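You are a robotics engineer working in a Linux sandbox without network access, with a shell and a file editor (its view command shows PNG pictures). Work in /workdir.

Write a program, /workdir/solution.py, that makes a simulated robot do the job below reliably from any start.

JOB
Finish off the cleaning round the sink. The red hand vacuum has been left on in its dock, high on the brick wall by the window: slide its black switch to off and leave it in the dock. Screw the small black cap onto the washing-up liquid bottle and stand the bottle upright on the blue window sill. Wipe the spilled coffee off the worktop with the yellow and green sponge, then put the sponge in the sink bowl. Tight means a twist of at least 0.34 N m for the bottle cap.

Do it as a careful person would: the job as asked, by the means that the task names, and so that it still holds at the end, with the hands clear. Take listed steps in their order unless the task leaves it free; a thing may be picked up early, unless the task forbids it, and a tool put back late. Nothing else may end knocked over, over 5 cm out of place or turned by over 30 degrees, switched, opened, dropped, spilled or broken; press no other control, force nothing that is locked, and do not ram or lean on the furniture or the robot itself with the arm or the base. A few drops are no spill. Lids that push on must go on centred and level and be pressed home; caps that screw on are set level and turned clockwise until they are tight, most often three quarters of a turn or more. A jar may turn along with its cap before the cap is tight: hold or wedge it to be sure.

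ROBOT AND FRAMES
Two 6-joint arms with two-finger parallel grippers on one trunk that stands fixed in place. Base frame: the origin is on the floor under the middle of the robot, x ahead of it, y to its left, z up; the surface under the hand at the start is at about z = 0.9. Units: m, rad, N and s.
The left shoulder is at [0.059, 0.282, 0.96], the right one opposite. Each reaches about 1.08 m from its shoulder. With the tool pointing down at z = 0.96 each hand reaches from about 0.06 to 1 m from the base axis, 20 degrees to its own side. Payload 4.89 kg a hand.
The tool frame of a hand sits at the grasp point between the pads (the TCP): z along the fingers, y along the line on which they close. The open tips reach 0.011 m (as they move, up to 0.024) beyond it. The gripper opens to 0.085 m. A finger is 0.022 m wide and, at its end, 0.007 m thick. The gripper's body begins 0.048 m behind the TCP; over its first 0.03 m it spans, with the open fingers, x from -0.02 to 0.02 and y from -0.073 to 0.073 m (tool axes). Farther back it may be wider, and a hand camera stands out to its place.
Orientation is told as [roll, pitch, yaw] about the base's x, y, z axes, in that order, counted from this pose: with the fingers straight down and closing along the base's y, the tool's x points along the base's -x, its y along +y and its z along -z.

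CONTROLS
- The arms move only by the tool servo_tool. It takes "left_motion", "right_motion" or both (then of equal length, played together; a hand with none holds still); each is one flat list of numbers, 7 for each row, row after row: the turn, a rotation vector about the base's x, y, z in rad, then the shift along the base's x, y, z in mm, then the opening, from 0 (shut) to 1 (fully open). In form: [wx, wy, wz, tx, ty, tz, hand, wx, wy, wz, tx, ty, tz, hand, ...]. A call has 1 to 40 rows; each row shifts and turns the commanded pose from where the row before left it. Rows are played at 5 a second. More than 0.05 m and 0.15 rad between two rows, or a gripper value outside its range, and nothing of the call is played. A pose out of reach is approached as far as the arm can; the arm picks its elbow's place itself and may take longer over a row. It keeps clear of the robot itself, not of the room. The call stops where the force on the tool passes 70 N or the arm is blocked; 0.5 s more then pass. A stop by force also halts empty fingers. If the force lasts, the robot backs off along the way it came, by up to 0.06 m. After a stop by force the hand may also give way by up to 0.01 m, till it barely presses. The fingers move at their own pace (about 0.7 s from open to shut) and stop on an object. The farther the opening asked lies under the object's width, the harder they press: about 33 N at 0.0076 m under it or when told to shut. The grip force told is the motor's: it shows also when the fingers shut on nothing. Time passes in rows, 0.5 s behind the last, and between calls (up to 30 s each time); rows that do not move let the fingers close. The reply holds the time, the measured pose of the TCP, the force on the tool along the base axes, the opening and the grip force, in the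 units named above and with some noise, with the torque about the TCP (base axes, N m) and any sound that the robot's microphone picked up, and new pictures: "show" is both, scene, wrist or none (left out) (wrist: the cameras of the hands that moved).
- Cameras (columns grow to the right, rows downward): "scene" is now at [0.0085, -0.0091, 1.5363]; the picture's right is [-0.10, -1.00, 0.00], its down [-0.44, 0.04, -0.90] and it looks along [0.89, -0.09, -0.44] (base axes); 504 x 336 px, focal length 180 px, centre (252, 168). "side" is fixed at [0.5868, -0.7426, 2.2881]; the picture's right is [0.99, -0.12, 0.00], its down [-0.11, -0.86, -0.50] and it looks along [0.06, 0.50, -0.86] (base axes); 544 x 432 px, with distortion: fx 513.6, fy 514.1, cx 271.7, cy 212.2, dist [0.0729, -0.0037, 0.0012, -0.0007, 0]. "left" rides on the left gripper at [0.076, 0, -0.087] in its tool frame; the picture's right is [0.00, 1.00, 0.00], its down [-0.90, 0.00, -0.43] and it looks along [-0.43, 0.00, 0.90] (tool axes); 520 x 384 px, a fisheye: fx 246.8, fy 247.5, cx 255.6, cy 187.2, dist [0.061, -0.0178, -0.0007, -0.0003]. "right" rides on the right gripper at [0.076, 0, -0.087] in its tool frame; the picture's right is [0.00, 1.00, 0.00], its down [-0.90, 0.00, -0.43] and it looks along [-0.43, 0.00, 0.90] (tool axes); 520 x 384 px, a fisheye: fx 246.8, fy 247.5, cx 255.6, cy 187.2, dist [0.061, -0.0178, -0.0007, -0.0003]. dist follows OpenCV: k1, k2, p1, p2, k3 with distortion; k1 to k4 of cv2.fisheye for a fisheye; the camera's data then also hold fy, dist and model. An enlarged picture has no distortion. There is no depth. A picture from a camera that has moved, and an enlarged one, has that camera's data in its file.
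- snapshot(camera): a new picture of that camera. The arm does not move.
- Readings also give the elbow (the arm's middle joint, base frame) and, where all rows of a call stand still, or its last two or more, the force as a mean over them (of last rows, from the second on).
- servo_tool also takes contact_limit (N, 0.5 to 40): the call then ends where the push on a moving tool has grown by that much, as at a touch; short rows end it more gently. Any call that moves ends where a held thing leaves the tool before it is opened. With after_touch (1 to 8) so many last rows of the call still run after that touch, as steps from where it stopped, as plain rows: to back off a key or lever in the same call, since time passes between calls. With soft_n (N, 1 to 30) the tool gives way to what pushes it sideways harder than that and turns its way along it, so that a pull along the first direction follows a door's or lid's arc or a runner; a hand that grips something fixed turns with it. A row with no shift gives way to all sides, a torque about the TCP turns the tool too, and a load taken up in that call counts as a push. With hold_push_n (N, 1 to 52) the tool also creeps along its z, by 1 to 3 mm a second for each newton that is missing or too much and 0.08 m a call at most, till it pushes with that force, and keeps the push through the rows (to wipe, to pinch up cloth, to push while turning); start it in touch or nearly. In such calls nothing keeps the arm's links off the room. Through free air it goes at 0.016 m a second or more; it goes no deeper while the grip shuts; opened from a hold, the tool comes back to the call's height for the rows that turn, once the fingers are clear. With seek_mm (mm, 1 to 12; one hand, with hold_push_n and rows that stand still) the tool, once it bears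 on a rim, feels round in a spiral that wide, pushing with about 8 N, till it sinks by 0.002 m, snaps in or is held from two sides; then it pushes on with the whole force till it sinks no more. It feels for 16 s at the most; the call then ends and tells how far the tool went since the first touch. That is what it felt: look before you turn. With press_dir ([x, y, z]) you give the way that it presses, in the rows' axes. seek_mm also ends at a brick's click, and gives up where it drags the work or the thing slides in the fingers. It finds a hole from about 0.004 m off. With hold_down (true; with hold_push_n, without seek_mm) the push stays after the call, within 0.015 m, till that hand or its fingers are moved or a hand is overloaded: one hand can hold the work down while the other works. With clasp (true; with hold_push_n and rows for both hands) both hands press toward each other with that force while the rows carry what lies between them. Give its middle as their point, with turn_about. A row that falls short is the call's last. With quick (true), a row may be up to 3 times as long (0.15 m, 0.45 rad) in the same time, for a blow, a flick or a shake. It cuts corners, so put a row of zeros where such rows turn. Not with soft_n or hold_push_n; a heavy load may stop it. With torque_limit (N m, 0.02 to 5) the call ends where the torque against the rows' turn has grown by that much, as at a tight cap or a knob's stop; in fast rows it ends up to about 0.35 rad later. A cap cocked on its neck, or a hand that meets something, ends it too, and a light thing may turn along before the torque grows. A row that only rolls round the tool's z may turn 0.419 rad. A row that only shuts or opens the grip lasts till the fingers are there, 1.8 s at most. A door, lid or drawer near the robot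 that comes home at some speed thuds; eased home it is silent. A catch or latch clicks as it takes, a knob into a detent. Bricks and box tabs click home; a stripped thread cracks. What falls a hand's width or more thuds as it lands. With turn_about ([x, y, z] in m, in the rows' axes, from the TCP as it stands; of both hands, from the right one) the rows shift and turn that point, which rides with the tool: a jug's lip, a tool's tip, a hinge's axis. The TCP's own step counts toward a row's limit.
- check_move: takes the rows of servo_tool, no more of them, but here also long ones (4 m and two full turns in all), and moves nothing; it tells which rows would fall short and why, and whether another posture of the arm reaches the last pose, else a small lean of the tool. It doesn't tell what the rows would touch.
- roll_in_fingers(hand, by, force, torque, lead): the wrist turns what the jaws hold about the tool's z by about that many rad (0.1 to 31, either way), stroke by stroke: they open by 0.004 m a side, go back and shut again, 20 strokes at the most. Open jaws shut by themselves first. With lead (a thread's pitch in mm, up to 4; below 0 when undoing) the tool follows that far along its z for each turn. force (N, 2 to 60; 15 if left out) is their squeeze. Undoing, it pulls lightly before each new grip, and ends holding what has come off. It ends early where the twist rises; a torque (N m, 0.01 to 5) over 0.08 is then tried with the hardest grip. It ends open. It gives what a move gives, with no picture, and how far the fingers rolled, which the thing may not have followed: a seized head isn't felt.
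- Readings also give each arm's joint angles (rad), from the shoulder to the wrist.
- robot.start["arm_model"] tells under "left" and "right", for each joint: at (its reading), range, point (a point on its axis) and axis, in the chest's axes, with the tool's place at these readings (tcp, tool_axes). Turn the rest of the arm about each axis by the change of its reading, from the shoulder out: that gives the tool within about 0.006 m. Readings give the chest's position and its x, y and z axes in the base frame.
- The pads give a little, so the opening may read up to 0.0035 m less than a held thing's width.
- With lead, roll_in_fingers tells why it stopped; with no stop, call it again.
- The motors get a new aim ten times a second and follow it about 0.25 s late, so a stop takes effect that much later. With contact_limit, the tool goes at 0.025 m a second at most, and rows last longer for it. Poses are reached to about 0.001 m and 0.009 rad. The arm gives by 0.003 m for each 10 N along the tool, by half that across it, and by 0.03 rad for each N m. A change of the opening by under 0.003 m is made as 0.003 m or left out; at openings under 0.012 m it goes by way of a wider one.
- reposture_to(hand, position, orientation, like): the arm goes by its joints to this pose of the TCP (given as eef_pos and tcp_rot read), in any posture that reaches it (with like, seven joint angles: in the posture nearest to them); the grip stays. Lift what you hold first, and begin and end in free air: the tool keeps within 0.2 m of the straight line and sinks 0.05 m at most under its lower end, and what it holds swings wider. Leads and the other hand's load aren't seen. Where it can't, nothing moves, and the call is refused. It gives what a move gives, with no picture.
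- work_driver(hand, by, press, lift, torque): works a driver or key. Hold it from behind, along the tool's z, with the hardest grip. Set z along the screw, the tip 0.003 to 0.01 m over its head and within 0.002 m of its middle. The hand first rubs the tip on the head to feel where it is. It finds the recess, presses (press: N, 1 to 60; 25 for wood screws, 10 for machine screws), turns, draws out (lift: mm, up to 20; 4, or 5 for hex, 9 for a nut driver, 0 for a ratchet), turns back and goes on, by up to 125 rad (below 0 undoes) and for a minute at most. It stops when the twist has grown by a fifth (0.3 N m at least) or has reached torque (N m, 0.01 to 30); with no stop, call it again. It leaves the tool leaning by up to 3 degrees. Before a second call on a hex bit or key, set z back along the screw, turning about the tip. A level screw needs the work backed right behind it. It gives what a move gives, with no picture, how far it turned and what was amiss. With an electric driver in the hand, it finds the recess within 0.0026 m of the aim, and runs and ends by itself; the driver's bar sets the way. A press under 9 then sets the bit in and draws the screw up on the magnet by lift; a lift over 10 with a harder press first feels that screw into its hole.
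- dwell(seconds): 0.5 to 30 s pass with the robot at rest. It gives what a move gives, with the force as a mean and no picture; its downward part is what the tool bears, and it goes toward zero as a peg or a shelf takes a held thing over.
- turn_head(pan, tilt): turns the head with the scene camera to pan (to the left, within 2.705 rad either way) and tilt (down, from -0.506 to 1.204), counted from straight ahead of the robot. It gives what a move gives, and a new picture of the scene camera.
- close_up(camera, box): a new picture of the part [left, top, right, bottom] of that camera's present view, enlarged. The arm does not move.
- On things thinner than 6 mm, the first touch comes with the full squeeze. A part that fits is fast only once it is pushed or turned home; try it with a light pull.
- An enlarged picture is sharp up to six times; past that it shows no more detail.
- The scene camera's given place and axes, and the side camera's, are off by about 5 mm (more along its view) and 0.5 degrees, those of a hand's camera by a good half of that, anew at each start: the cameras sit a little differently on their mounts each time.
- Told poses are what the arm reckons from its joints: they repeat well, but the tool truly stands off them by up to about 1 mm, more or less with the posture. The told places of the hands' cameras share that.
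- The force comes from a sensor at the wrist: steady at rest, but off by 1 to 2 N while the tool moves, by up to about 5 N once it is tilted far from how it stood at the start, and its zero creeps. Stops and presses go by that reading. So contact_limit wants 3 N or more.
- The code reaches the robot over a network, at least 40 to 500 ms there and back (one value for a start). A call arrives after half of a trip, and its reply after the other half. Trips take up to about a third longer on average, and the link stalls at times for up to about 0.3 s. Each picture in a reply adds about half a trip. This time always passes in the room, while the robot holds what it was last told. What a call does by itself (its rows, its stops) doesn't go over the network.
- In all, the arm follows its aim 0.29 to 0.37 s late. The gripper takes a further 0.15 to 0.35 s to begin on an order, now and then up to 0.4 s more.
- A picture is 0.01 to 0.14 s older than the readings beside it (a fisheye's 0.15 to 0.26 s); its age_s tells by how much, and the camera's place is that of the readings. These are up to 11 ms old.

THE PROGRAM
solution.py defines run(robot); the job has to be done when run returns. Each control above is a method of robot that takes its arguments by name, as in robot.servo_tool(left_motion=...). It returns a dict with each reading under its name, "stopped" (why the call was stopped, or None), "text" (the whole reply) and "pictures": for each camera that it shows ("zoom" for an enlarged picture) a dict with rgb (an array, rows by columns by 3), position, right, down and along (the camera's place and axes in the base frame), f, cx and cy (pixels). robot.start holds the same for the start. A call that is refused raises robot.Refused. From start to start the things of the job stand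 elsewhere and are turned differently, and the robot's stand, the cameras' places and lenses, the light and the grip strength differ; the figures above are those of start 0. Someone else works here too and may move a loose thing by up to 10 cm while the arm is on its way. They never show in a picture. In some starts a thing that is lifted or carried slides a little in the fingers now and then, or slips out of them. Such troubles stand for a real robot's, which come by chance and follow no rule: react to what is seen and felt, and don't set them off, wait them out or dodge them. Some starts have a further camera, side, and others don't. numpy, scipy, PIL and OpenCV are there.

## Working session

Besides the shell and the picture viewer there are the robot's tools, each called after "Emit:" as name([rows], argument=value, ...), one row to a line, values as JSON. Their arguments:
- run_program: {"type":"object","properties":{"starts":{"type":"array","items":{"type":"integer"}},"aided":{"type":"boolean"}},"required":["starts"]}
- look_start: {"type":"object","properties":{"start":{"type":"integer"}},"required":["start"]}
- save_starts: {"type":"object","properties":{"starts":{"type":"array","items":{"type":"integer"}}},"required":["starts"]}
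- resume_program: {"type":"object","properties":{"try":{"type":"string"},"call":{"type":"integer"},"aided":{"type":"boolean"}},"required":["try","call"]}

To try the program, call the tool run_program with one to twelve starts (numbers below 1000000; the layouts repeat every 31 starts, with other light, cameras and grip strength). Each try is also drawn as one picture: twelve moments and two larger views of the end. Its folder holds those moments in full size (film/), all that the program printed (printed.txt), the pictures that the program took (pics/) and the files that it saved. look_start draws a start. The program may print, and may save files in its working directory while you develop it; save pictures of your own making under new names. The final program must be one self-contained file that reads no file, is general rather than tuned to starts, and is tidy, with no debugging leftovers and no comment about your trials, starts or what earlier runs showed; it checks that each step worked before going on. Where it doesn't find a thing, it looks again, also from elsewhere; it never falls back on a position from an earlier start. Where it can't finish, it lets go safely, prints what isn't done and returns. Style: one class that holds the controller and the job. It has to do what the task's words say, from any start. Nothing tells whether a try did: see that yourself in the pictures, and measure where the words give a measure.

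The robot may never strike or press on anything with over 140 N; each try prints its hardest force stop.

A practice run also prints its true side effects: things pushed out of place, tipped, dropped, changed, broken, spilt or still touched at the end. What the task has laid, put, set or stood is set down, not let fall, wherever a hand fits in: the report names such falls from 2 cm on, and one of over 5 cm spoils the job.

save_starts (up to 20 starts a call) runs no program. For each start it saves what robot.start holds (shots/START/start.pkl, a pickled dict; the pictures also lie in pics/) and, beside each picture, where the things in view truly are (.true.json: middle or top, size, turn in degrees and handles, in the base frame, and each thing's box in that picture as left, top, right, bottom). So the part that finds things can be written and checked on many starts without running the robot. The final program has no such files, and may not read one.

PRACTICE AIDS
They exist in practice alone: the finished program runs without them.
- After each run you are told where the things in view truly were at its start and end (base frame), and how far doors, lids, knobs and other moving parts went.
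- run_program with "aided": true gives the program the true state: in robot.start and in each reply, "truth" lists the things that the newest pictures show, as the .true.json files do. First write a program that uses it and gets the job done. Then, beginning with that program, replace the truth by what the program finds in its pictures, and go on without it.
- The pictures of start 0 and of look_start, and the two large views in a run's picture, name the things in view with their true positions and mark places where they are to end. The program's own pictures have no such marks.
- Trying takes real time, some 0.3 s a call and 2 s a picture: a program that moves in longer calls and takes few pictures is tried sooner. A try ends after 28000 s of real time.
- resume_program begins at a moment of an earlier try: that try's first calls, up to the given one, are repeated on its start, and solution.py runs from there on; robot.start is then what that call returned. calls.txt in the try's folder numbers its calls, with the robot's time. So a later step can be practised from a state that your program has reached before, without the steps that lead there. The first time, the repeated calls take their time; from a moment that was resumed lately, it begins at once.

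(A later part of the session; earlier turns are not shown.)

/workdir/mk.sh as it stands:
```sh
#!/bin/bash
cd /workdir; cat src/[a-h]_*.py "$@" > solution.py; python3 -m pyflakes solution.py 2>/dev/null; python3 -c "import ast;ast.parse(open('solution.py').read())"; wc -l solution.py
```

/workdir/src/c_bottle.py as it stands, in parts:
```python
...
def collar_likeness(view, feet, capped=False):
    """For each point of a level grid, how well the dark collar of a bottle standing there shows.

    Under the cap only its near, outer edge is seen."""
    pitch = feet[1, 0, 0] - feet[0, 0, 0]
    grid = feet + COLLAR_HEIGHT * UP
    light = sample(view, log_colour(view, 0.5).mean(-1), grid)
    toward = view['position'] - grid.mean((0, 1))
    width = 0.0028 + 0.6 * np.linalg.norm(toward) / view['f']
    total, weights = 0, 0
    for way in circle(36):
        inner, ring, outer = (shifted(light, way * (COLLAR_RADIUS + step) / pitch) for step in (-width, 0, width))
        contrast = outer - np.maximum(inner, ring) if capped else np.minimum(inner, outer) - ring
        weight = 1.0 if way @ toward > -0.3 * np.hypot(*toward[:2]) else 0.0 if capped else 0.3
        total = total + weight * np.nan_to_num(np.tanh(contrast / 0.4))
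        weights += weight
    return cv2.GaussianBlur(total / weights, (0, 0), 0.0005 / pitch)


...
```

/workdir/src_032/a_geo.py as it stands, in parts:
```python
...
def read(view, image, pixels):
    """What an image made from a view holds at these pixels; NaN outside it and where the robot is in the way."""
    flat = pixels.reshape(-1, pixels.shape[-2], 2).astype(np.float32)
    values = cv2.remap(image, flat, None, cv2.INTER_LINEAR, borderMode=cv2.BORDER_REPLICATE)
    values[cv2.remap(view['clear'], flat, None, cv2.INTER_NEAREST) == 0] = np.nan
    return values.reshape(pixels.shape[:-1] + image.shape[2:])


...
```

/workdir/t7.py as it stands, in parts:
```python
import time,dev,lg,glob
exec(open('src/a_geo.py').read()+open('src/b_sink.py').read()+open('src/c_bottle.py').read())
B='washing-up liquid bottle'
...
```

```bash
cd /workdir && sed -n 1,360p src/f_class.py
```

```text
# Grasps. Each gives the poses on the way in, the grasp itself last.

def neck_grasp(foot, yaw):
    grasp = pose_at(foot + NECK_HEIGHT * UP - FINGERTIP * tool(yaw, 30)[:, 2], yaw, 30)
    return [offset(grasp, up=0.09), offset(grasp, up=0.04), grasp]


def body_grasp(foot, yaw, tilt):
    grasp = offset(pose_at(foot, yaw, tilt), up=BODY_GRIP, back=0.006)
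    return [offset(grasp, up=0.14, back=0.12), offset(grasp, back=0.08), grasp]


def cap_grasp(foot, yaw):
    grasp = pose_at(foot + CAP_GRIP * UP, yaw)
    return [offset(grasp, up=0.20), offset(grasp, up=0.08), grasp]


def sponge_grasp(foot, yaw, tilt):
    grasp = pose_at(foot + 0.007 * UP - (FINGERTIP - 0.001) * tool(yaw, tilt)[:, 2], yaw, tilt)
    return [offset(grasp, up=0.19), offset(grasp, up=0.08), grasp]


def steps_through(axes, poses):
    """The turns and shifts that take a hand, which has these axes at the first pose, through the others."""
    turned = [axes] + [tool(*pose[3:]) for pose in poses[1:]]
    turns = [rotation_vector(after @ before.T) for before, after in zip(turned, turned[1:])]
    return list(zip(turns, np.diff(poses, axis=0)[:, :3]))


def way_round(start, end, things):
    """The points of a short way over the drainboard on which the bottle misses these things (place, radius)."""
    def free(a, b):
        return all(gap_to_line(place, a, b) > min(radius + 0.048, gap(place, a) - 0.001, gap(place, b) - 0.001)
                   for place, radius in things)

    if free(start, end):
        return [end]
    corners = [corner for corner in level_grid(DRAINBOARD_MIDDLE, (0.20, 0.14), 0.02).reshape(-1, 3)
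               if all(gap(place, corner) > radius + 0.05 for place, radius in things)
               and free(start, corner) and free(corner, end)]
    if not corners:
        raise Trouble('there is no free way for the bottle')
    return [min(corners, key=lambda corner: gap(start, corner) + gap(corner, end)), end]


class Trouble(Exception):
    """A step did not come out as it should."""


class SinkCleaner:
    """The robot's controls, in the room frame, and the job that is done with them."""

    def __init__(self, robot):
        self.robot, self.now = robot, dict(robot.start)
        self.origin, self.turn = np.zeros(3), np.eye(3)
        self.opening = {LEFT: 1.0, RIGHT: 1.0}
        self.bottle_left_at = self.sill_spot = self.spill = None
        self.sponge_tilt = 0.0

    # Readings

    def call(self, name, **arguments):
        reply = getattr(self.robot, name)(**arguments)
        self.now.update(reply)
        return reply

    def to_room(self, points):
        return (np.asarray(points) - self.origin) @ self.turn

    def axes(self, hand):
        return self.turn.T @ Rotation.from_euler('xyz', self.now[f'{hand}_tcp_rot']).as_matrix() @ DOWN

    def pose(self, hand):
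        _, closing, fingers = self.axes(hand).T
        yaw = np.degrees(np.arctan2(-closing[0], closing[1]))
        tilt = np.degrees(np.arctan2(fingers @ heading(yaw), -fingers[2]))
        return pose_at(self.to_room(self.now[f'{hand}_eef_pos']), yaw, tilt)

    def width(self, hand):
        return self.now[f'{hand}_width']

    def force(self, hand):
        """The force on a hand at rest; its zero drifts, so only changes of it tell anything."""
        return np.array(self.call('dwell', seconds=0.6)[f'{hand}_mean force']) @ self.turn

    # Room for the arms

    def chest(self):
        return self.to_room(self.now['chest position']), self.turn.T @ np.transpose(self.now['chest axes'])

    def arm_balls(self, hand):
        """Balls that enclose an arm as it stands."""
        middle, axes = self.chest()
        joints = arm_chain(self.robot.start['arm_model'][hand], self.now[f'{hand}_joint angles'])[0]
        return np.vstack([link_balls(joints @ axes.T + middle), hand_balls(self.pose(hand), self.width(hand) / 0.085)])

    def balls_at(self, hand, pose, opening):
        """Balls that would enclose an arm at a pose; None if that is out of reach."""
        middle, axes = self.chest()
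        model = self.robot.start['arm_model'][hand]
        joints = joint_points(model, (pose[:3] - middle) @ axes, axes.T @ tool(*pose[3:]), pose[3])
        return None if joints is None else np.vstack([link_balls(joints @ axes.T + middle), hand_balls(pose, opening)])

    def room_at(self, hand, poses, opening, others=()):
        """The least clearance that an arm would have at these poses."""
        arms = [self.balls_at(hand, pose, opening) for pose in poses]
        return -1.0 if any(balls is None for balls in arms) else clearance(np.vstack(arms), others)

    @staticmethod
    def roomiest(choices, room):
        """The first of these choices that leaves plenty of room, or else the one that leaves the most."""
        most, best = 0.002, None
        for choice in choices:
            free = room(choice)
            if free > 0.015:
                return choice
            if free > most:
                most, best = free, choice
        if best is None:
            raise Trouble('there is no room for the hand')
        return best

    # Motion

    def motion(self, hand, steps):
        """The rows for steps, each a turn (rotation vector) and a shift."""
        rows = [[*self.turn @ turn, *self.turn @ shift * 1000, self.opening[hand]] for turn, shift in steps]
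        return {f'{hand}_motion': np.ravel(rows).tolist()}

    def play(self, hand, steps, **options):
        return self.call('servo_tool', **self.motion(hand, steps), **options)

    def reaches(self, hand, poses):
        """Whether the robot finds these poses, one after the other, in a hand's reach."""
        steps = steps_through(self.axes(hand), [self.pose(hand), *poses])
        return 'every row is in reach' in self.robot.check_move(**self.motion(hand, steps))['text']

    def move(self, hand, goal, step=0.04, **options):
        """Moves straight to a pose in steps of at most this length; tells whether the robot stopped on the way.

        A plain move eases in and out; one that feels its way, with options, goes at an even pace."""
        start = self.pose(hand)
        way = goal - start
        count = int(max(np.linalg.norm(way[:3]) / step, np.hypot(*way[3:]) / 6.5) * (1.0 if options else 1.5)) + 1
        legs = -(-count // 40)
        shares = np.linspace(0, 1, -(-count // legs) + 1)
        if not options:
            shares = shares ** 2 * (3 - 2 * shares)
        for leg in range(legs):
            steps = steps_through(self.axes(hand), start + np.outer(leg + shares, way) / legs)
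            if self.play(hand, steps, **options)['stopped']:
                return True
        return False

    def go(self, hand, goal, step=0.04):
        """Moves through free air and makes sure that the hand got there."""
        if self.move(hand, goal, step):
            raise Trouble(f'the {hand} hand was stopped: {self.now["stopped"]}')
        miss = np.abs(self.pose(hand) - goal)
        if miss[:3].max() > 0.006 or miss[3:].max() > 3:
            raise Trouble(f'the {hand} hand fell short of its aim')

    def ease(self, hand, goal):
        """Goes the last stretch to a grasp, ready to stop at a touch."""
        if self.move(hand, goal, step=0.005, contact_limit=8):
            raise Trouble(f'the {hand} hand met something on its way in')

    def touch_down(self, hand, depth):
        """Lowers a hand gently by at most this depth; tells whether it met something."""
        return self.move(hand, offset(self.pose(hand), up=-depth), step=0.002, contact_limit=4)

    def grip(self, hand, opening):
        self.opening[hand] = opening
        self.play(hand, [STILL])

    def check_grip(self, hand, least, most, name):
        if not least < self.width(hand) < most:
            raise Trouble(f'the {name} is not in the fingers')

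    def withdraw(self, hand):
        """Opens a hand, draws it clear of what it held and takes it to its resting pose."""
        pose = self.pose(hand)
        sideways = pose[4] > 45
        if self.opening[hand] < 0.7:
            self.grip(hand, 1.0 if sideways or hand == RIGHT else 0.7)
        if sideways and pose[2] < 1.09:
            self.move(hand, offset(pose, back=0.09), step=0.025)
            self.move(hand, offset(pose, up=0.12, back=0.12))
        elif pose[2] < 1.125:
            self.move(hand, offset(pose, up=1.135 - pose[2]), step=0.025)
        self.opening[hand] = 1.0
        self.move(hand, REST[hand])

    # Looking

    def view(self, picture, camera, hidden=()):
        """A picture with its camera in the room frame, and a mask of where the robot and hidden are not in the way."""
        view = dict(picture, position=self.to_room(picture['position']))
        view.update({name: np.array(picture[name]) @ self.turn for name in ('right', 'down', 'along')})
        raised = [ball for hand in (LEFT, RIGHT) if hand != camera for ball in self.arm_balls(hand) if ball[2] > 1.08]
        view['clear'] = clear_pixels(view, [*raised, *hidden], self.opening.get(camera))
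        return view

    def look(self, camera, hidden=()):
        return self.view(self.call('snapshot', camera=camera)['pictures'][camera], camera, hidden)

    def enlarge(self, camera, view, point, size):
        """A new view of this much round a point, from a camera that has not moved since it gave view."""
        middle, half = project(view, point), size / 2 * view['f'] / np.linalg.norm(point - view['position'])
        box = np.clip([middle - half, middle + half], 0, view['rgb'].shape[1::-1])
        return self.view(self.call('close_up', camera=camera, box=box.ravel().tolist())['pictures']['zoom'], camera)

    def look_with_head(self, pan, tilt):
        picture = self.call('turn_head', pan=float(pan), tilt=float(tilt))['pictures']['scene']
        return self.view(picture, 'scene')

    def search(self, hand, find, name, hidden=()):
        """Looks from one lookout after another until find gives something."""
        for lookout in LOOKOUTS[hand]:
            self.go(hand, lookout)
            found = find(self.look(hand, hidden))
            if found is not None:
                return found
        raise Trouble(f'the {name} was not found')

    def approach(self, hand, thing, grasp, find, name):
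        """Takes a hand to its grasp of a thing (foot, heading), finding it anew at each pose on the way in."""
        for index in range(2):
            self.go(hand, grasp(*thing)[index])
            seen = find(self.look(hand), thing[0], index)
            if seen is None or gap(seen[0], thing[0]) > 0.02:
                raise Trouble(f'the {name} is no longer where it was seen')
            thing = seen
        self.ease(hand, grasp(*thing)[-1])
        return thing

    def find_room(self):
        """Fixes the room frame on the sink."""
        views = [self.view(self.robot.start['pictures'][camera], camera) for camera in ('scene', LEFT, RIGHT)]
        found = find_sink(views)
        for pan in (0.0, 0.35, -0.35):
            if found is None:
                views.append(self.look_with_head(pan, 0.75))
                found = find_sink(views)
        if found is None:
            raise Trouble('the sink was not found')
        self.origin, self.turn = found[0], about_z(found[1])

    # The vacuum

    def spot_switch(self):
        """Roughly where the switch is, by the head's camera."""
        way = self.turn @ DOCK + self.origin - self.robot.start['pictures']['scene']['position']
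        for aside in (0.0, 0.3, -0.3):
            view = self.look_with_head(np.arctan2(way[1], way[0]) + aside, -0.1)
            found = find_switch(self.enlarge('scene', view, DOCK, 0.3), DOCK, 0.1)
            if found is not None:
                return found
        raise Trouble('the switch was not found')

    def sight_switch(self, lookout, near):
        """The line from the right hand's camera to the switch, as two points."""
        self.go(RIGHT, lookout)
        view = self.look(RIGHT)
        found = find_switch(view, near, 0.03)
        if found is None:
            raise Trouble('the switch is not seen from near by')
        return view['position'], found

    def slide_switch(self, switch):
        """Feels for the handle over the switch and wipes the shut fingertips down it; tells whether it clicked."""
        tip = tool(*POINTING) @ [0.011, 0.0, 0.024]
        self.go(RIGHT, pose_at(switch + [-0.012, 0.0, 0.026] - tip, *POINTING))
        if not self.move(RIGHT, self.pose(RIGHT) + pose_at([0.045, 0.0, 0.0]), step=0.002, contact_limit=3):
            raise Trouble('the handle of the vacuum was not felt')
        self.go(RIGHT, self.pose(RIGHT) - pose_at([0.008, 0.0, 0.0]))
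        idle, clicked = self.force(RIGHT)[2], False
        for _ in range(24):
            reply = self.play(RIGHT, [(np.zeros(3), np.array([-0.00015, 0.0, -0.0015]))])
            clicked = 'click' in reply['text']
            if clicked or reply['stopped'] or reply['right_contact_force'][2] - idle > 15:
                break
        self.go(RIGHT, offset(self.pose(RIGHT), up=0.004, back=0.012))
        return clicked

    def switch_off_vacuum(self):
        near = self.spot_switch()
        self.opening[RIGHT] = 0.0
        self.go(RIGHT, UNDER_DOCK)
        try:
            aside, ahead = (pose_at(near + shift, *POINTING) for shift in ([-0.12, 0.07, 0.0], [-0.08, -0.04, 0.02]))
            sights = [self.sight_switch(aside, near), self.sight_switch(ahead, near)]
            switch, miss = crossing(sights)
            if miss > 0.005 or abs(switch[0] - near[0]) > 0.03:
                raise Trouble('the views of the switch do not agree')
            clicked = self.slide_switch(switch)
            drop = sights[1][1][2] - self.sight_switch(ahead, near)[1][2]
            if drop < (0.003 if clicked else 0.006):
                raise Trouble('the switch has not moved down')
        finally:
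            self.move(RIGHT, offset(self.pose(RIGHT), back=0.04))
            self.move(RIGHT, UNDER_DOCK)
            self.call('turn_head', pan=0.0, tilt=0.5)

    # The bottle

    def search_bottle(self, capped):
        """Finds the bottle; where it shows only faintly, an enlarged picture has to bear it out."""
        def find(view):
            likely = find_bottle(view, DRAINBOARD_MIDDLE, DRAINBOARD_AROUND, capped, least_top=0.0, least_fit=0.25)
            if likely is None or find_bottle(view, likely[0], 0.0, capped, least_top=0.18, least_fit=0.28):
                return likely
            zoom = self.enlarge(LEFT, view, likely[0] + 0.1 * UP, 0.24)
            return find_bottle(zoom, likely[0], 0.04, capped, least_fit=0.25)

        foot, yaw = self.search(LEFT, find, 'bottle')
        return on_counter(foot), yaw

    def search_cap(self, bottle):
        """Finds the cap's foot; a faint likeness will do only if no lookout shows a clear one."""
        def search(least):
            return self.search(LEFT, lambda view: find_cap(view, DRAINBOARD_MIDDLE, DRAINBOARD_AROUND, least), 'cap',
                               bottle_balls(bottle))[0]

        try:
            return search(0.52)
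        except Trouble:
            return search(0.44)

    def look_down_on_bottle(self, foot, capped):
        """Takes the left hand over the bottle, which should stand within 5 cm of foot, and finds it from there."""
        self.go(LEFT, pose_at(foot + 0.26 * UP))
        found = find_bottle(self.look(LEFT), foot, 0.05, capped)
        if found is None:
            raise Trouble('the bottle is no longer where it was')
        return found

    def cap_room(self, cap, yaw, others):
        """The room for the left hand to take the cap with this yaw, and with a quarter turn less."""
        poses = [cap_grasp(cap, yaw - turn)[-1] for turn in (0, 45, 90)] + cap_grasp(cap, yaw - 90)[:2]
        return self.room_at(LEFT, poses, 0.7, others)

    def work_room(self, spot, yaw, cap):
        """The room for both hands to work on the bottle at this spot, held along yaw, and to fetch the cap."""
        hold = body_grasp(spot, yaw, 65)
        room = min(gap(spot, cap) - 0.08, self.room_at(RIGHT, hold, 1.0, [*cap + 0.01 * UP, 0.018]),
                   self.room_at(LEFT, [pose_at(spot + 0.185 * UP, turn) for turn in range(-150, 151, 60)], 0.7))
        if room > 0:
            others = np.vstack([bottle_balls(spot), self.balls_at(RIGHT, hold[-1], 0.5)])
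            room = min(room, max(self.cap_room(cap, turn, others) for turn in CAP_YAWS))
        return room if room <= 0 or self.reaches(RIGHT, hold) else -1.0

    def lift_bottle(self, height, idle):
        """Lifts the left hand a little; tells whether it then bears the bottle."""
        self.go(LEFT, offset(self.pose(LEFT), up=height), step=0.006)
        return self.force(LEFT)[2] < idle - 1.0

    def set_bottle_down(self, depth):
```

```bash
cd /workdir && sed -n 360,702p src/f_class.py; cat hook.py; cat dv.py
```

```text
    def set_bottle_down(self, depth):
        """Lowers the left hand, by at most this depth, until what lies under the bottle has taken its weight."""
        if self.width(LEFT) < 0.008:
            return
        lowest, laden = self.pose(LEFT)[2] - depth, self.force(LEFT)[2]
        for _ in range(4):
            if not self.touch_down(LEFT, self.pose(LEFT)[2] - lowest) or self.force(LEFT)[2] > laden + 1.3:
                return

    def shift_bottle(self, bottle, spot, facing, cap=None):
        """Moves the bottle by its neck, just clear of the top, to a spot, and turns its long side to facing.

        cap is where the cap lies, or None once it is on the bottle."""
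        turn = fold(facing - bottle[1])
        yaw = self.roomiest(
            sorted(range(-50, 71, 10), key=lambda yaw: abs(yaw - 10) + 0.9 * abs(yaw + turn - 10)),
            lambda yaw: self.room_at(LEFT, neck_grasp(bottle[0], yaw) + neck_grasp(spot, yaw + turn), 0.7))
        self.opening[LEFT] = 0.7
        foot, long_side = self.approach(LEFT, bottle, lambda foot, _: neck_grasp(foot, yaw),
                                        lambda view, foot, _: find_bottle(view, foot, 0.03, cap is None), 'bottle')
        turn = fold(facing - long_side, turn)
        way = way_round(foot, spot, FITTINGS + ([] if cap is None else [(cap, CAP_RADIUS)]))
        idle = self.force(LEFT)[2]
        self.grip(LEFT, 0.0)
        self.check_grip(LEFT, 0.008, 0.032, 'bottle')
        try:
            if not self.lift_bottle(0.009, idle):
                raise Trouble('the bottle did not come up')
            for point in way:
                self.go(LEFT, neck_grasp(at_height(point, foot[2] + 0.009), yaw)[-1], step=0.015)
            self.go(LEFT, neck_grasp(at_height(spot, foot[2] + 0.009), yaw + turn)[-1])
        finally:
            self.set_bottle_down(0.016)
        self.grip(LEFT, 0.7)
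        self.go(LEFT, offset(self.pose(LEFT), up=0.07), step=0.025)

    def hold_bottle(self, spot, facing, cap):
        """Takes hold of the bottle's body with the right hand while the left looks on from above; gives its foot."""
        foot, long_side = self.look_down_on_bottle(spot, capped=False)
        long_side = fold(long_side, facing)
        yaws = np.linspace(np.clip(long_side, -10, 50), facing, 4)
        yaw = self.roomiest(yaws, lambda yaw: self.work_room(foot, yaw, cap))
        if abs(long_side - yaw) > 20:
            raise Trouble('the bottle stands askew')
        above, before, grasp = body_grasp(foot, yaw, 65)
        self.go(RIGHT, above)
        self.go(RIGHT, before)
        if gap(self.look_down_on_bottle(foot, capped=False)[0], foot) > 0.008:
            raise Trouble('the bottle has been moved')
        self.ease(RIGHT, grasp)
        self.grip(RIGHT, 0.0)
        self.check_grip(RIGHT, 0.033, 0.052, 'bottle')
        return foot

    def measure_neck(self, foot):
        """The bottle's axis, seen with the hand turned both ways so that the error of the camera's mount cancels."""
        seen = []
        for yaw in (90, -90):
            self.go(LEFT, pose_at(foot + 0.233 * UP, yaw))
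            view = self.enlarge(LEFT, self.look(LEFT), foot + COLLAR_HEIGHT * UP, 0.07)
            place, likeness = best_place(collar_likeness, view, foot, 0.012, 0.00025)
            if likeness < 0.18:
                raise Trouble('the neck of the bottle is not seen')
            seen.append(place)
        return np.mean(seen, 0)

    def take_cap(self, cap, bottle):
        """Picks the cap up, after centring it between the fingers from two sides; gives where it stood."""
        others = np.vstack([bottle_balls(bottle), self.arm_balls(RIGHT)])
        yaw = self.roomiest(CAP_YAWS, lambda yaw: self.cap_room(cap, yaw, others))
        self.opening[LEFT] = 0.7
        cap, _ = self.approach(LEFT, (cap, 0.0), lambda foot, _: cap_grasp(foot, yaw - 90),
                               lambda view, foot, near: find_cap(view, foot, 0.02, 0.22 if near else 0.4), 'cap')
        self.grip(LEFT, 0.0)
        self.check_grip(LEFT, 0.02, 0.034, 'cap')
        self.grip(LEFT, 0.6)
        self.go(LEFT, cap_grasp(cap, yaw)[-1])
        self.grip(LEFT, 0.0)
        self.check_grip(LEFT, 0.025, 0.031, 'cap')
        return cap_grasp(cap, yaw)

    def seat_cap(self, foot):
        """Sets the cap down over the neck, feeling round if it lands on the rim; tells whether it went on."""
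        seated = foot[2] + CAPPED_HEIGHT - CAP_HEIGHT + CAP_GRIP + 0.003
        self.go(LEFT, pose_at(at_height(foot, seated + 0.04), SCREW_YAWS[0]))
        self.go(LEFT, pose_at(at_height(foot, seated + 0.02), SCREW_YAWS[0]), step=0.015)
        idle = self.force(LEFT)
        if not self.touch_down(LEFT, 0.034):
            raise Trouble('the cap did not meet the neck')
        self.play(LEFT, [STILL] * 10, hold_push_n=8)
        if self.pose(LEFT)[2] > seated + 0.006:
            self.play(LEFT, [STILL] * 3, hold_push_n=8, seek_mm=6)
        self.check_grip(LEFT, 0.025, 0.031, 'cap')
        for _ in range(4):
            side_load = at_height(self.force(LEFT) - idle, 0.0)
            if np.linalg.norm(side_load) < 1.5:
                break
            self.play(LEFT, [(np.zeros(3), 0.0005 * side_load)])
        return self.pose(LEFT)[2] < seated + 0.006

    def twist_cap(self, angle):
        """Turns the cap clockwise by this angle (rad), pressing lightly on it; gives the twist that it then takes."""
        count = int(abs(angle) / 0.11) + 1
        reply = self.play(LEFT, [(-angle / count * UP, np.zeros(3))] * count, hold_push_n=5)
        self.check_grip(LEFT, 0.025, 0.031, 'cap')
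        return reply['left_wrist_torque'][2]

    def screw_cap(self, idle):
        """Turns the cap until its twist, counted from idle, is tight; tells whether it ran down its thread before."""
        twist, turned = 0.0, 0.0
        while twist < TIGHT and turned < 4 * np.pi:
            if self.pose(LEFT)[3] < SCREW_YAWS[1]:
                self.grip(LEFT, 0.6)
                self.go(LEFT, pose_at(self.pose(LEFT)[:3], SCREW_YAWS[0]))
                self.grip(LEFT, 0.0)
            angle = 0.3 if twist < 0.1 else 0.06
            twist, turned = self.twist_cap(angle) - idle, turned + angle
        if twist >= TIGHT and turned < 2.0:
            self.twist_cap(-turned)
        return twist >= TIGHT and turned >= 2.0

    def lift_cap(self):
        """Lifts the cap a little, without tugging at it; tells whether it came."""
        return not self.move(LEFT, offset(self.pose(LEFT), up=0.025), step=0.004, contact_limit=8)

    def cap_bottle(self):
        bottle = self.search_bottle(capped=False)
        cap = self.search_cap(bottle[0])
        spot, facing = self.roomiest(WORK_SPOTS, lambda choice: self.work_room(*choice, cap))
        if gap(bottle[0], spot) > 0.012 or abs(fold(bottle[1] - facing)) > 15:
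            self.shift_bottle(bottle, spot, facing, cap)
        foot = self.bottle_left_at = self.measure_neck(self.hold_bottle(spot, facing, cap))
        above, _, grasp = self.take_cap(cap, foot)
        try:
            self.go(LEFT, above, step=0.03)
            idle = self.now['left_wrist_torque'][2]
            for _ in range(3):
                if self.seat_cap(foot) and self.screw_cap(idle):
                    return
                if not self.lift_cap():
                    break
            raise Trouble('the cap does not run on its thread')
        except Trouble:
            if self.width(LEFT) > 0.02 and self.lift_cap():
                self.move(LEFT, above)
                self.move(LEFT, offset(grasp, up=0.012))
                self.touch_down(LEFT, 0.025)
            raise

    def free_spot_on_sill(self):
        """A spot on the sill that the left hand's camera shows to be bare."""
        for lookout in SILL_LOOKOUTS:
            self.go(LEFT, lookout)
            view = self.look(LEFT)
            for spot in SILL_SPOTS:
                if blue_share(view, level_grid(spot, (0.02, 0.05), 0.002)) > 0.7:
                    return spot
        raise Trouble('no free spot is seen on the sill')

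    def take_capped_bottle(self, halfway):
        """Grips the bottle's body from in front, on the way from the work spot to halfway; gives the idle force."""
        try:
            foot, long_side = self.look_down_on_bottle(self.bottle_left_at, capped=True)
        except Trouble:
            foot, long_side = self.look_down_on_bottle(self.search_bottle(capped=True)[0], capped=True)
        if gap_to_line(foot, WORK_SPOT, halfway) > 0.03 or abs(fold(long_side - 5)) > 35:
            self.shift_bottle((foot, long_side), WORK_SPOT, 5)
            foot, long_side = self.look_down_on_bottle(WORK_SPOT, capped=True)
        self.bottle_left_at = foot
        above, before, grasp = body_grasp(foot, np.clip(fold(long_side), -20, 20), 60)
        self.go(LEFT, above)
        self.go(LEFT, before)
        if not bottle_stands_at(self.look(LEFT), foot, long_side):
            raise Trouble('the bottle has been moved')
        self.ease(LEFT, grasp)
        idle = self.force(LEFT)[2]
        self.grip(LEFT, 0.0)
        self.check_grip(LEFT, 0.033, 0.052, 'bottle')
        return idle

    def carry_to_sill(self, halfway, spot):
        """Carries the bottle low to halfway, feels there how it hangs in the fingers, and lifts it over the spot."""
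        def holding(place, up):
            return offset(body_grasp(place, 0, 60)[-1], up=up)

        self.go(LEFT, holding(halfway, 0.013), step=0.025)
        self.set_bottle_down(0.02)
        self.bottle_left_at = halfway
        sunk = self.pose(LEFT)[2] - holding(halfway, 0.0)[2]
        if sunk > 0.009:
            raise Trouble('the bottle has sunk in the fingers')
        over = holding(spot, sunk + 0.022)
        self.go(LEFT, offset(over, back=0.1), step=0.02)
        free = self.force(LEFT)[0]
        met = self.move(LEFT, over, step=0.005, contact_limit=4) or self.force(LEFT)[0] < free - 2.0
        self.check_grip(LEFT, 0.008, 0.052, 'bottle')
        if gap(self.pose(LEFT), over) > 0.03:
            self.go(LEFT, offset(self.pose(LEFT), up=0.012, back=0.015), step=0.008)
            self.go(LEFT, offset(over, up=0.012, back=gap(halfway, spot)), step=0.015)
            raise Trouble('the bottle hangs too low to clear the edge of the sill')
        if met:
            self.go(LEFT, offset(self.pose(LEFT), back=0.007))  # off the window frame

    def stand_bottle_on_sill(self):
        if self.sill_spot is None:
            self.sill_spot = self.free_spot_on_sill()
        spot = self.sill_spot
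        halfway = on_counter(spot - [0.2, 0.0, 0.0])
        idle = self.take_capped_bottle(halfway)
        try:
            if not self.lift_bottle(0.013, idle):
                raise Trouble('the bottle did not come up')
            self.carry_to_sill(halfway, spot)
        finally:
            self.set_bottle_down(0.085)
        self.grip(LEFT, 1.0)
        self.go(LEFT, offset(self.pose(LEFT), back=0.1), step=0.025)
        view = self.look(LEFT)
        leaning = blue_share(view, level_grid(at_height(spot, WORKTOP), 0.008, 0.002)) < 0.5  # it hides the sill's face
        if leaning or not bottle_stands_at(view, spot, 0.0):
            raise Trouble('the bottle is not seen standing on the sill')

    # The sponge

    def holds_sponge(self):
        pressed = self.width(RIGHT) > 0.085 * SPONGE_GRIP + 0.001 or self.now['right_grasp_force'] > 4
        return self.opening[RIGHT] == SPONGE_GRIP and pressed

    def check_sponge(self):
        if not self.holds_sponge():
            raise Trouble('the sponge is not in the fingers')

    def take_sponge(self):
        self.opening[RIGHT] = 1.0
        foot, long_side = self.search(RIGHT, lambda view: find_sponge(view, RIGHT_WORKTOP, 0.25), 'sponge')
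        yaw, tilt = self.roomiest([(fold(long_side, middle), tilt) for tilt in (0, 15, 30) for middle in (0, -60, 60)],
                                  lambda choice: self.room_at(RIGHT, sponge_grasp(foot, *choice), 1.0))
        self.approach(RIGHT, (foot, long_side), lambda foot, long_side: sponge_grasp(foot, fold(long_side, yaw), tilt),
                      lambda view, foot, _: find_sponge(view, foot, 0.03), 'sponge')
        self.grip(RIGHT, SPONGE_GRIP)
        self.sponge_tilt = tilt
        self.go(RIGHT, offset(self.pose(RIGHT), up=0.025), step=0.012)
        self.check_sponge()

    def sponge_pose(self, place, up):
        """The right hand's pose that holds the sponge, lying along x, this far over a place."""
        return offset(sponge_grasp(place, 0.0, self.sponge_tilt)[-1], up=up)

    def coffee_left(self):
        """What is left of the spill, as the right hand sees it past the sponge."""
        middle = (self.spill.min(0) + self.spill.max(0)) / 2
        pose = pose_at(middle + [0.09, 0.0, 0.19])
        self.go(RIGHT, pose)
        sponge = [[*pose[:3] + [ahead, 0.0, -0.022], 0.034] for ahead in (-0.025, 0.0, 0.025)]
        return find_coffee(self.look(RIGHT, sponge), middle, 0.075, 6e-5)

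    def wipe(self, coffee):
        """Wipes to and fro over these points, in lanes that overlap."""
        low, high = coffee.min(0), coffee.max(0)
        ends = [high[0] + 0.025, low[0] - 0.02]
        lanes = np.linspace(high[1] - 0.01, low[1] + 0.01, int((high[1] - low[1]) / 0.028) + 1)
        places = [np.array([ends[(lane + end) % 2], y, WORKTOP]) for lane, y in enumerate(lanes) for end in (0, 1)]
        self.go(RIGHT, self.sponge_pose(places[0], 0.02), step=0.03)
        if not self.touch_down(RIGHT, 0.035):
            raise Trouble('the sponge did not meet the worktop')
        for place in places[1:]:
            goal = self.sponge_pose(place, 0.0)
            goal[2] = self.pose(RIGHT)[2]
            if self.move(RIGHT, goal, step=0.01, hold_push_n=6, press_dir=[0.0, 0.0, -1.0]):
                raise Trouble(f'the wiping was stopped: {self.now["stopped"]}')
        self.go(RIGHT, offset(self.pose(RIGHT), up=0.03), step=0.015)
        self.check_sponge()

    def wipe_coffee(self):
        if self.spill is None:
            self.spill = self.search(RIGHT, lambda view: find_coffee(view, RIGHT_WORKTOP, (0.22, 0.14), 1e-3), 'coffee')
        self.take_sponge()
        coffee = self.spill
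        try:
            for _ in range(4):
                self.wipe(coffee)
                coffee = self.coffee_left()
                if coffee is None:
                    return
            raise Trouble('some coffee is left')
        except Trouble:
            self.put_sponge_down()
            raise

    def put_sponge_down(self):
        """Sets the sponge down on what lies under it, if it is still held."""
        if self.holds_sponge():
            self.touch_down(RIGHT, 0.3)

    def sees_sponge_in_bowl(self):
        self.opening[RIGHT] = 0.9
        self.go(RIGHT, pose_at(BOWL_SPOT + 0.28 * UP), step=0.03)
        return find_sponge(self.look(RIGHT), BOWL_SPOT, 0.1) is not None

    def put_sponge_in_bowl(self):
        if not self.holds_sponge():
            if self.sees_sponge_in_bowl():
                return
            self.take_sponge()
        try:
            self.go(RIGHT, self.sponge_pose(at_height(BOWL_SPOT, WORKTOP), 0.04), step=0.03)
            self.go(RIGHT, self.sponge_pose(BOWL_SPOT, 0.02), step=0.025)
        finally:
            self.put_sponge_down()
        self.grip(RIGHT, 0.9)
        if not self.sees_sponge_in_bowl():
            raise Trouble('the sponge is not seen in the bowl')

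    # The job

    def attempt(self, step, undone, tries=5, keep_hold=False):
        """Tries a step until it works, each time from a fresh look and with free hands; tells whether it did."""
        for _ in range(tries):
            try:
                step()
                trouble = None
            except (Trouble, self.robot.Refused) as error:
                trouble = error
            if trouble or not keep_hold:
                self.withdraw(LEFT)
                self.withdraw(RIGHT)
            if not trouble:
                return True
        print(f'Not done: {undone} ({trouble}).')
        return False

    def do_job(self):
        if not self.attempt(self.find_room, 'the whole job', tries=1, keep_hold=True):
            return
        self.attempt(self.switch_off_vacuum, 'switching the vacuum off', tries=3)
        if self.attempt(self.cap_bottle, 'capping the bottle and standing it on the sill'):
            self.attempt(self.stand_bottle_on_sill, 'standing the bottle on the sill')
        self.attempt(self.wipe_coffee, 'wiping up the coffee', keep_hold=True)
        self.attempt(self.put_sponge_in_bowl, 'putting the sponge in the bowl')


def run(robot):
    SinkCleaner(robot).do_job()


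# ---- development only ----
import json, sys, time, traceback
_log = open('log.txt', 'w'); _pics = []; _T = {}; _me = [None]; _n = [0]
BOT, CAP = 'washing-up liquid bottle', 'bottle cap'
def L(*a, show=False):
    line = f"#{_n[0]} t={_me[0].now['t']:.0f} " + ' '.join(str(np.round(x, 4).tolist()) if isinstance(x, (np.ndarray, float, np.floating)) else str(x) for x in a)
    _log.write(line + '\n'); _log.flush()
    if show: print(line)
def _who():
    f = sys._getframe(2); names = []
    while f:
        if f.f_locals.get('self') is _me[0] and f.f_code.co_name not in ('call', 'play', 'attempt', 'do_job', '_call', '_view', '_step', '_attempt', 'move', 'go'): names.append(f.f_code.co_name)
        f = f.f_back
    return '/'.join(names[::-1])
def _true(name):
    t = _T.get(name)
    return None if t is None else (np.round(_me[0].to_room(t['centre']), 4).tolist(), t.get('yaw'), t.get('tilt'))
_call0, _view0, _attempt0 = SinkCleaner.call, SinkCleaner.view, SinkCleaner.attempt
def _call(self, name, **k):
    _n[0] += 1
    r = _call0(self, name, **k)
    for t in r.get('truth') or []: _T[t['name']] = t
    ex = [l[:200] for l in r['text'].split('\n') if not l.startswith(('left_', 'right_', 'chest', 'head pan', 't:', 'right joints allow', 'left joints allow')) and l.strip()]
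    if name in ('servo_tool', 'dwell'):
        for h in (LEFT, RIGHT):
            if h + '_motion' in k or (name == 'dwell' and self.opening[h] < 1):
                L(_who(), h[0], self.pose(h)[:3], self.pose(h)[3:].round(), 'F', r.get(h + '_mean force') if name == 'dwell' else r[h + '_contact_force'], 'T', r[h + '_wrist_torque'], 'w', r[h + '_width'], 'g', r[h + '_grasp_force'], *[e for e in ex if name != 'dwell'])
    if any(w in r['text'] for w in ('thud', 'left the tool', 'leant', 'crack', 'out of reach')): L('EVENT', _who(), ex, show=True)
    return r
def _view(self, picture, camera, hidden=()):
    v = _view0(self, picture, camera, hidden)
    _pics.append(dict(tag=_who(), cam=camera, n=_n[0], pos=[float(x) for x in picture['position']], f=float(picture['f']), origin=self.origin.tolist(), turn=self.turn.tolist(), opening=self.opening.get(camera), hidden=np.array([b for h in (LEFT, RIGHT) if h != camera for b in self.arm_balls(h) if b[2] > 1.08] + list(hidden)).round(4).tolist(), truth={k: _T[k] for k in (BOT, CAP, 'sponge', 'vacuum switch') if k in _T}))
    return v
def _attempt(self, step, *a, **k):
    def _step():
        try: step()
        except (Trouble, self.robot.Refused) as e:
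            L('TROUBLE', step.__name__, repr(e)[:200], show=True); raise
        L('OK', step.__name__)
    return _attempt0(self, _step, *a, **k)
SinkCleaner.call, SinkCleaner.view, SinkCleaner.attempt = _call, _view, _attempt
def _wrap(name, thing):
    f = globals()[name]
    def g(*a, **k):
        t0 = time.process_time(); r = f(*a, **k)
        s = (0 if r is None else len(r),) if name == 'find_coffee' else [np.round(x, 4).tolist() for x in r] if isinstance(r, (tuple, list)) else r
        L('   ', name, s, 'true', thing and _true(thing), f'{time.process_time() - t0:.1f}s')
        return r
    globals()[name] = g
for _a in (('find_sink', None), ('find_bottle', BOT), ('find_cap', CAP), ('best_place', BOT), ('find_sponge', 'sponge'), ('find_coffee', None), ('find_switch', 'vacuum switch'), ('blue_share', None), ('bottle_stands_at', BOT), ('crossing', None), ('way_round', None)): _wrap(*_a)
def run(robot):
    me = _me[0] = SinkCleaner(robot)
    for t in robot.start.get('truth') or []: _T[t['name']] = t
    try:
        globals().get('DEV', SinkCleaner.do_job)(me)
        L('END', show=True)
    except Exception:
        L(traceback.format_exc(), show=True)
    finally:
        json.dump(_pics, open('log.json', 'w'))
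def DEV(me):
    me.origin, me.turn = np.array([0.631, 0.05, 0.0]), np.eye(3)
    out = []
    for lookout in LOOKOUTS[LEFT]:
        me.go(LEFT, lookout)
        view = me.look(LEFT)
        BT = np.array(_true(BOT)[0])
        likely = find_bottle(view, DRAINBOARD_MIDDLE, DRAINBOARD_AROUND, True, 0.0)
        s = 'b-'
        if likely:
            z = me.enlarge(LEFT, view, likely[0] + 0.1 * UP, 0.24)
            f = find_bottle(z, likely[0], 0.04, True)
            s = 'b%.0f>%s/%.2f' % (gap(likely[0], BT) * 1000, f and round(gap(f[0], BT) * 1000), best_place(cap_likeness, z, likely[0] + 0.16 * UP, 0.01, 0.001)[1])
            if f: s += '/%.2f/%d' % (fit_bottle(z, [f])[1], fold(f[1] - _true(BOT)[1]))
        out.append(s)
    print(' | '.join(out))
```

```bash
cd /workdir && nproc && cat q9.py && python3 - <<'E'
import re
s=open('src/c_bottle.py').read()
s=s.replace('''    Under the cap only its near, outer edge is seen."""''','''    Under the cap only its near, outer edge is seen; many things have such an edge, so it counts for less."""''')
s=s.replace('''    return cv2.GaussianBlur(total / weights, (0, 0), 0.0005 / pitch)''','''    return cv2.GaussianBlur(total / weights, (0, 0), 0.0005 / pitch) - (0.45 if capped else 0.0)''')
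open('src/c_bottle.py','w').write(s)
E
./mk.sh && time python3 q14.py
```

```text
2
import sys; sys.argv=[sys.argv[0],'0']
from q4 import *
es=[e for e in ES if e['res'][0][0]=='find_bottle' and e['res'][0][1]!='None']
def kind(e): return ('c' if 'stand_bottle' in e['tag'] else 'u')+' '+('search' if 'search' in e['tag'] else 'approach' if 'approach' in e['tag'] else 'down')
def dist(v,mode,seed):
    rng=np.random.default_rng(seed); i=v['rgb'].astype(np.float32)
    if mode=='dark': i=i*0.7
    if mode=='bright': i=i*1.3
    if mode=='cast': i=i*np.exp(rng.choice([-0.05,0.05],3))
    if mode=='grain': i=i+rng.normal(0,4,i.shape[:2])[...,None]
    if mode=='chroma': i=i+rng.normal(0,2,i.shape)
    return dict(v,rgb=np.clip(np.rint(i),0,255).astype(np.uint8))
MODES=['none','dark','bright','cast','grain','chroma']
def f(e):
    r=eval(e['res'][0][1]); v=V(e)
    return [fit_bottle(dist(v,m,e['n']+int(e['run'].split('start')[1])),[(np.array(r[0]),r[1])])[1] for m in MODES]
if __name__=='__main__':
    with mp.Pool(2) as p: R=np.array(p.map(f,es,8))
    for k in sorted(set(map(kind,es))):
        m=np.array([kind(e)==k for e in es]); print(k,m.sum(),' '.join(f'{n} {np.percentile(R[m,i],[0,10,50]).round(2)}' for i,n in enumerate(MODES)))
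    o=np.argsort(R[:,0])[:8]; print([(es[i]['run'][5:],es[i]['n'],kind(es[i]),R[i,0].round(2)) for i in o]); showv([es[i] for i in o[:6]],3,1.0)
    ns=[]
    for d in sorted(set(e['run'] for e in es)):
        i=cv2.imread(d+'/pics/000_left.png').astype(np.float32); g=i@np.float32([-0.4,1,-0.6]); ns.append(np.std((g-cv2.GaussianBlur(g,(0,0),1.5))[100:180,200:320]))
    print('green noise',np.percentile(ns,[0,10,50,90,100]).round(2))
1167 solution.py
c approach 10 top [0.5  0.51 0.53] off [1.3 0.6] [2. 1.] hits [10 10 10 10] false []
c down 50 top [0.4  0.42 0.48] off [ 1.7 -0. ] [3. 1.] hits [50 50 50 50] false []
c search 44 top [0.48 0.49 0.52] off [ 2.9 -1.1] [5. 3.] hits [44 44] false []
real	1m5.089s
user	2m3.050s
sys	0m2.991s
```

```bash
cd /workdir && ./mk.sh hook.py && awk 'length>120' src/*.py | wc -l
```

```text
1229 solution.py
0
```

Emit:
run_program(starts=[28463])

```text
start 28463: the program ran to its end; ended at 389 s after 178 calls; force stops 0; side effects: none; picture: runs/033_start28463/film.png
truly, at the start (base frame, m): vacuum switch middle [0.809, -0.442, 1.683], slid to 0.009 (shut 0.0, open 0.009); washing-up liquid bottle middle [0.605, 0.272, 0.985], turned -49.0 degrees; window sill top [0.974, 0.05, 0.93], turned -90.0 degrees; sponge middle [0.715, -0.455, 0.916]; sink bowl top [0.631, -0.121, 0.74], turned -90.0 degrees; roll of sandwich bags middle [0.718, 0.518, 1.242], turned -90.0 degrees; bottle cap middle [0.53, 0.34, 0.907], turned -90.0 degrees; roll of freezer bags middle [0.743, 0.553, 1.255], turned -90.0 degrees; tap spout middle [0.762, 0.033, 1.148], turned to 0.0 degrees (shut -15.0, open 95.0); waste knob middle [0.468, 0.079, 0.908], turned to -0.0 degrees (shut 0.0, open 70.0); roll of bin bags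 middle [0.743, 0.602, 1.257], turned -90.0 degrees; ice cube bag box middle [0.742, 0.602, 1.295], turned 0.0 degrees; washing soda box middle [0.685, 0.684, 1.298], turned -90.0 degrees; tap lever middle [0.784, -0.007, 1.012], turned to 0.0 degrees (shut 0.0, open 30.0); soap pump middle [0.896, 0.496, 1.134], slid to -0.0 (shut 0.0, open 0.013)
truly, at the end (base frame, m): vacuum switch middle [0.808, -0.442, 1.674], slid to -0.0 (shut 0.0, open 0.009); washing-up liquid bottle middle [0.971, 0.264, 1.018], turned 5.0 degrees; window sill top [0.974, 0.05, 0.93], turned -90.0 degrees; sponge middle [0.604, -0.166, 0.756]; sink bowl top [0.631, -0.121, 0.74], turned -90.0 degrees; roll of sandwich bags middle [0.718, 0.518, 1.242], turned -90.0 degrees; tap spout middle [0.762, 0.033, 1.148], turned to 0.0 degrees (shut -15.0, open 95.0); roll of freezer bags middle [0.743, 0.553, 1.255], turned -90.0 degrees; roll of bin bags middle [0.743, 0.602, 1.257], turned -90.0 degrees; ice cube bag box middle [0.742, 0.602, 1.295], turned 0.0 degrees; waste knob middle [0.468, 0.079, 0.908], turned to -0.0 degrees (shut 0.0, open 70.0); soap pump middle [0.896, 0.496, 1.134], slid to -0.0 (shut 0.0, open 0.013); tap lever middle [0.784, -0.007, 1.012], turned to 0.0 degrees (shut 0.0, open 30.0); washing soda box middle [0.685, 0.684, 1.298], turned -90.0 degrees; bottle cap middle [0.971, 0.264, 1.1], turned 101.0 degrees; tap temperature collar middle [0.784, 0.01, 0.963], turned to -0.0 degrees (shut -30.0, open 45.0)
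truly, parts that move: vacuum switch slides from 0 (shut) to 9 (open) mm: 9 at the start, -0 to 9 on the way, -0 at the end; tap spout turns from -15 (shut) to 95 (open) degrees: 0 at the start, 0 to 0 on the way, 0 at the end; waste knob turns from 0 (shut) to 70 (open) degrees: -0 at the start, -0 to -0 on the way, -0 at the end; tap lever turns from 0 (shut) to 30 (open) degrees: 0 at the start, 0 to 0 on the way, 0 at the end; soap pump slides from 0 (shut) to 13 (open) mm: -0 at the start, -0 to -0 on the way, -0 at the end; tap temperature collar turns from -30 (shut) to 45 (open) degrees: -0 at the start, -0 to -0 on the way, -0 at the end; right stop valve turns from 0 (shut) to 360 (open) degrees: 360 at the start, 360 to 360 on the way, 360 at the end; waste pin slides from 0 (shut) to 11 (open) mm: -0 at the start, -0 to -0 on the way, -0 at the end
#174 t=389 END
```

```bash
cd /workdir && python3 sm.py 033 2>&1 | tail -5; grep -n "stand_bottle" runs/033_start28463/log.txt | cut -c1-230 | head -60; grep -n "find_bottle" runs/033_start28463/log.txt | cut -c1-200
```

```text
033_start28463 td [1.0878] tw 16 [0.01, 0.4, 0.48] z 1.085 hold [0.0416] carry [0.0852] [[0.3324, 1.0151]] cof ['(1259,)', '(0,)'] wipe [0.9362] bowl [0.7755] TR 0
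120:#113 t=246 stand_bottle_on_sill/free_spot_on_sill l [0.0001, 0.2202, 1.2298] [0.0, 30.0] F [-0.7, -0.5, 0.7] T [0.06, -0.08, -0.03] w 0.0852 g 0.0
122:#115 t=250 stand_bottle_on_sill/take_capped_bottle/look_down_on_bottle l [-0.0092, 0.1362, 1.1568] [0.0, 0.0] F [-0.2, 0.0, 0.3] T [0.03, -0.04, 0.02] w 0.0852 g 0.1
124:#117 t=255 stand_bottle_on_sill/take_capped_bottle l [-0.1264, 0.0963, 1.1236] [20.0, 60.0] F [-0.7, -0.5, 0.2] T [0.02, -0.1, -0.08] w 0.0852 g 0.0
125:#118 t=257 stand_bottle_on_sill/take_capped_bottle l [-0.0884, 0.1096, 0.9825] [20.0, 60.0] F [-1.3, -0.6, 0.3] T [0.02, -0.13, -0.05] w 0.0852 g 0.0
127:#120 t=262 stand_bottle_on_sill/take_capped_bottle/ease l [-0.0135, 0.137, 0.9824] [20.0, 60.0] F [-1.2, -0.5, 0.5] T [0.01, -0.09, -0.09] w 0.0852 g 0.0
128:#122 t=266 stand_bottle_on_sill/take_capped_bottle/grip l [-0.0137, 0.1366, 0.9826] [20.0, 60.0] F [-1.1, -0.8, 0.7] T [0.0, -0.06, -0.08] w 0.0416 g 26.9
129:#123 t=268 stand_bottle_on_sill/lift_bottle l [-0.0132, 0.1369, 0.9955] [20.0, 60.0] F [-0.8, 0.0, -1.9] T [-0.03, -0.11, -0.12] w 0.0416 g 27.9
130:#124 t=270 stand_bottle_on_sill/lift_bottle/force l [-0.0132, 0.1368, 0.9955] [20.0, 60.0] F [-0.76, -0.28, -1.89] T [-0.01, -0.11, -0.09] w 0.0416 g 27.7
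131:#125 t=273 stand_bottle_on_sill/carry_to_sill l [0.1326, 0.208, 0.9966] [-0.0, 60.0] F [-1.3, -0.2, -1.4] T [0.01, -0.07, -0.06] w 0.0416 g 27.5
132:#126 t=275 stand_bottle_on_sill/carry_to_sill/set_bottle_down/force l [0.1328, 0.2084, 0.9964] [-0.0, 60.0] F [-1.43, -0.25, -1.18] T [0.02, -0.06, -0.05] w 0.0416 g 27.5
133:#127 t=278 stand_bottle_on_sill/carry_to_sill/set_bottle_down/touch_down l [0.1327, 0.2082, 0.9829] [-0.0, 60.0] F [-1.0, -0.5, 1.5] T [0.03, -0.1, -0.05] w 0.0416 g 27.0 stopped in row 10 (left hand): the force on the tool ch
134:#128 t=279 stand_bottle_on_sill/carry_to_sill/set_bottle_down/force l [0.1327, 0.2082, 0.9829] [-0.0, 60.0] F [-0.88, -0.41, 0.94] T [0.03, -0.13, -0.05] w 0.0416 g 27.2
135:#129 t=282 stand_bottle_on_sill/carry_to_sill l [0.2333, 0.2082, 1.0378] [0.0, 60.0] F [-1.4, 0.0, -1.3] T [-0.03, -0.1, -0.11] w 0.0416 g 27.8
136:#130 t=284 stand_bottle_on_sill/carry_to_sill/force l [0.2332, 0.2082, 1.038] [0.0, 60.0] F [-1.45, -0.18, -1.28] T [-0.02, -0.11, -0.09] w 0.0416 g 27.8
137:#131 t=289 stand_bottle_on_sill/carry_to_sill l [0.3329, 0.2083, 1.0379] [0.0, 60.0] F [-1.8, -0.3, -1.4] T [0.0, -0.12, -0.06] w 0.0416 g 27.8
138:#132 t=291 stand_bottle_on_sill/carry_to_sill/force l [0.3329, 0.2083, 1.0378] [0.0, 60.0] F [-1.62, -0.27, -1.51] T [0.01, -0.11, -0.05] w 0.0416 g 27.2
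139:#133 t=292 stand_bottle_on_sill/set_bottle_down/force l [0.3329, 0.2083, 1.0378] [0.0, 60.0] F [-1.61, -0.28, -1.49] T [0.01, -0.13, -0.06] w 0.0416 g 27.7
140:#134 t=296 stand_bottle_on_sill/set_bottle_down/touch_down l [0.3324, 0.2082, 1.0151] [0.0, 60.0] F [-1.1, 0.1, 1.2] T [0.0, -0.07, -0.09] w 0.0416 g 27.5 stopped in row 15 (left hand): the force on the tool changed by as much
141:#135 t=298 stand_bottle_on_sill/set_bottle_down/force l [0.3324, 0.2082, 1.0151] [0.0, 60.0] F [-0.93, 0.12, 0.8] T [0.0, -0.07, -0.1] w 0.0416 g 27.4
142:#136 t=300 stand_bottle_on_sill/grip l [0.3323, 0.2085, 1.0151] [-0.0, 60.0] F [-1.3, -0.4, 1.1] T [0.02, -0.07, -0.03] w 0.0852 g 0.1
143:#137 t=302 stand_bottle_on_sill l [0.2326, 0.2082, 1.0149] [-0.0, 60.0] F [-1.3, -0.4, 0.7] T [0.04, -0.06, -0.06] w 0.0852 g 0.1
146:#138 t=302 OK stand_bottle_on_sill
38:#36 t=63     find_bottle [[-0.028, 0.22, 0.897], 125] true None 0.5s
39:#36 t=63     find_bottle [[-0.028, 0.22, 0.897], 125] true None 0.2s
43:#40 t=70     find_bottle [[-0.028, 0.22, 0.897], 120] true None 0.2s
45:#42 t=72     find_bottle [[-0.026, 0.221, 0.897], 125] true None 0.2s
60:#56 t=106     find_bottle [[-0.006, 0.136, 0.897], 25] true None 0.2s
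64:#60 t=117     find_bottle [[-0.006, 0.136, 0.897], 35] true None 0.2s
123:#116 t=250     find_bottle [[-0.0079, 0.1394, 0.897], 35] true None 0.2s
```

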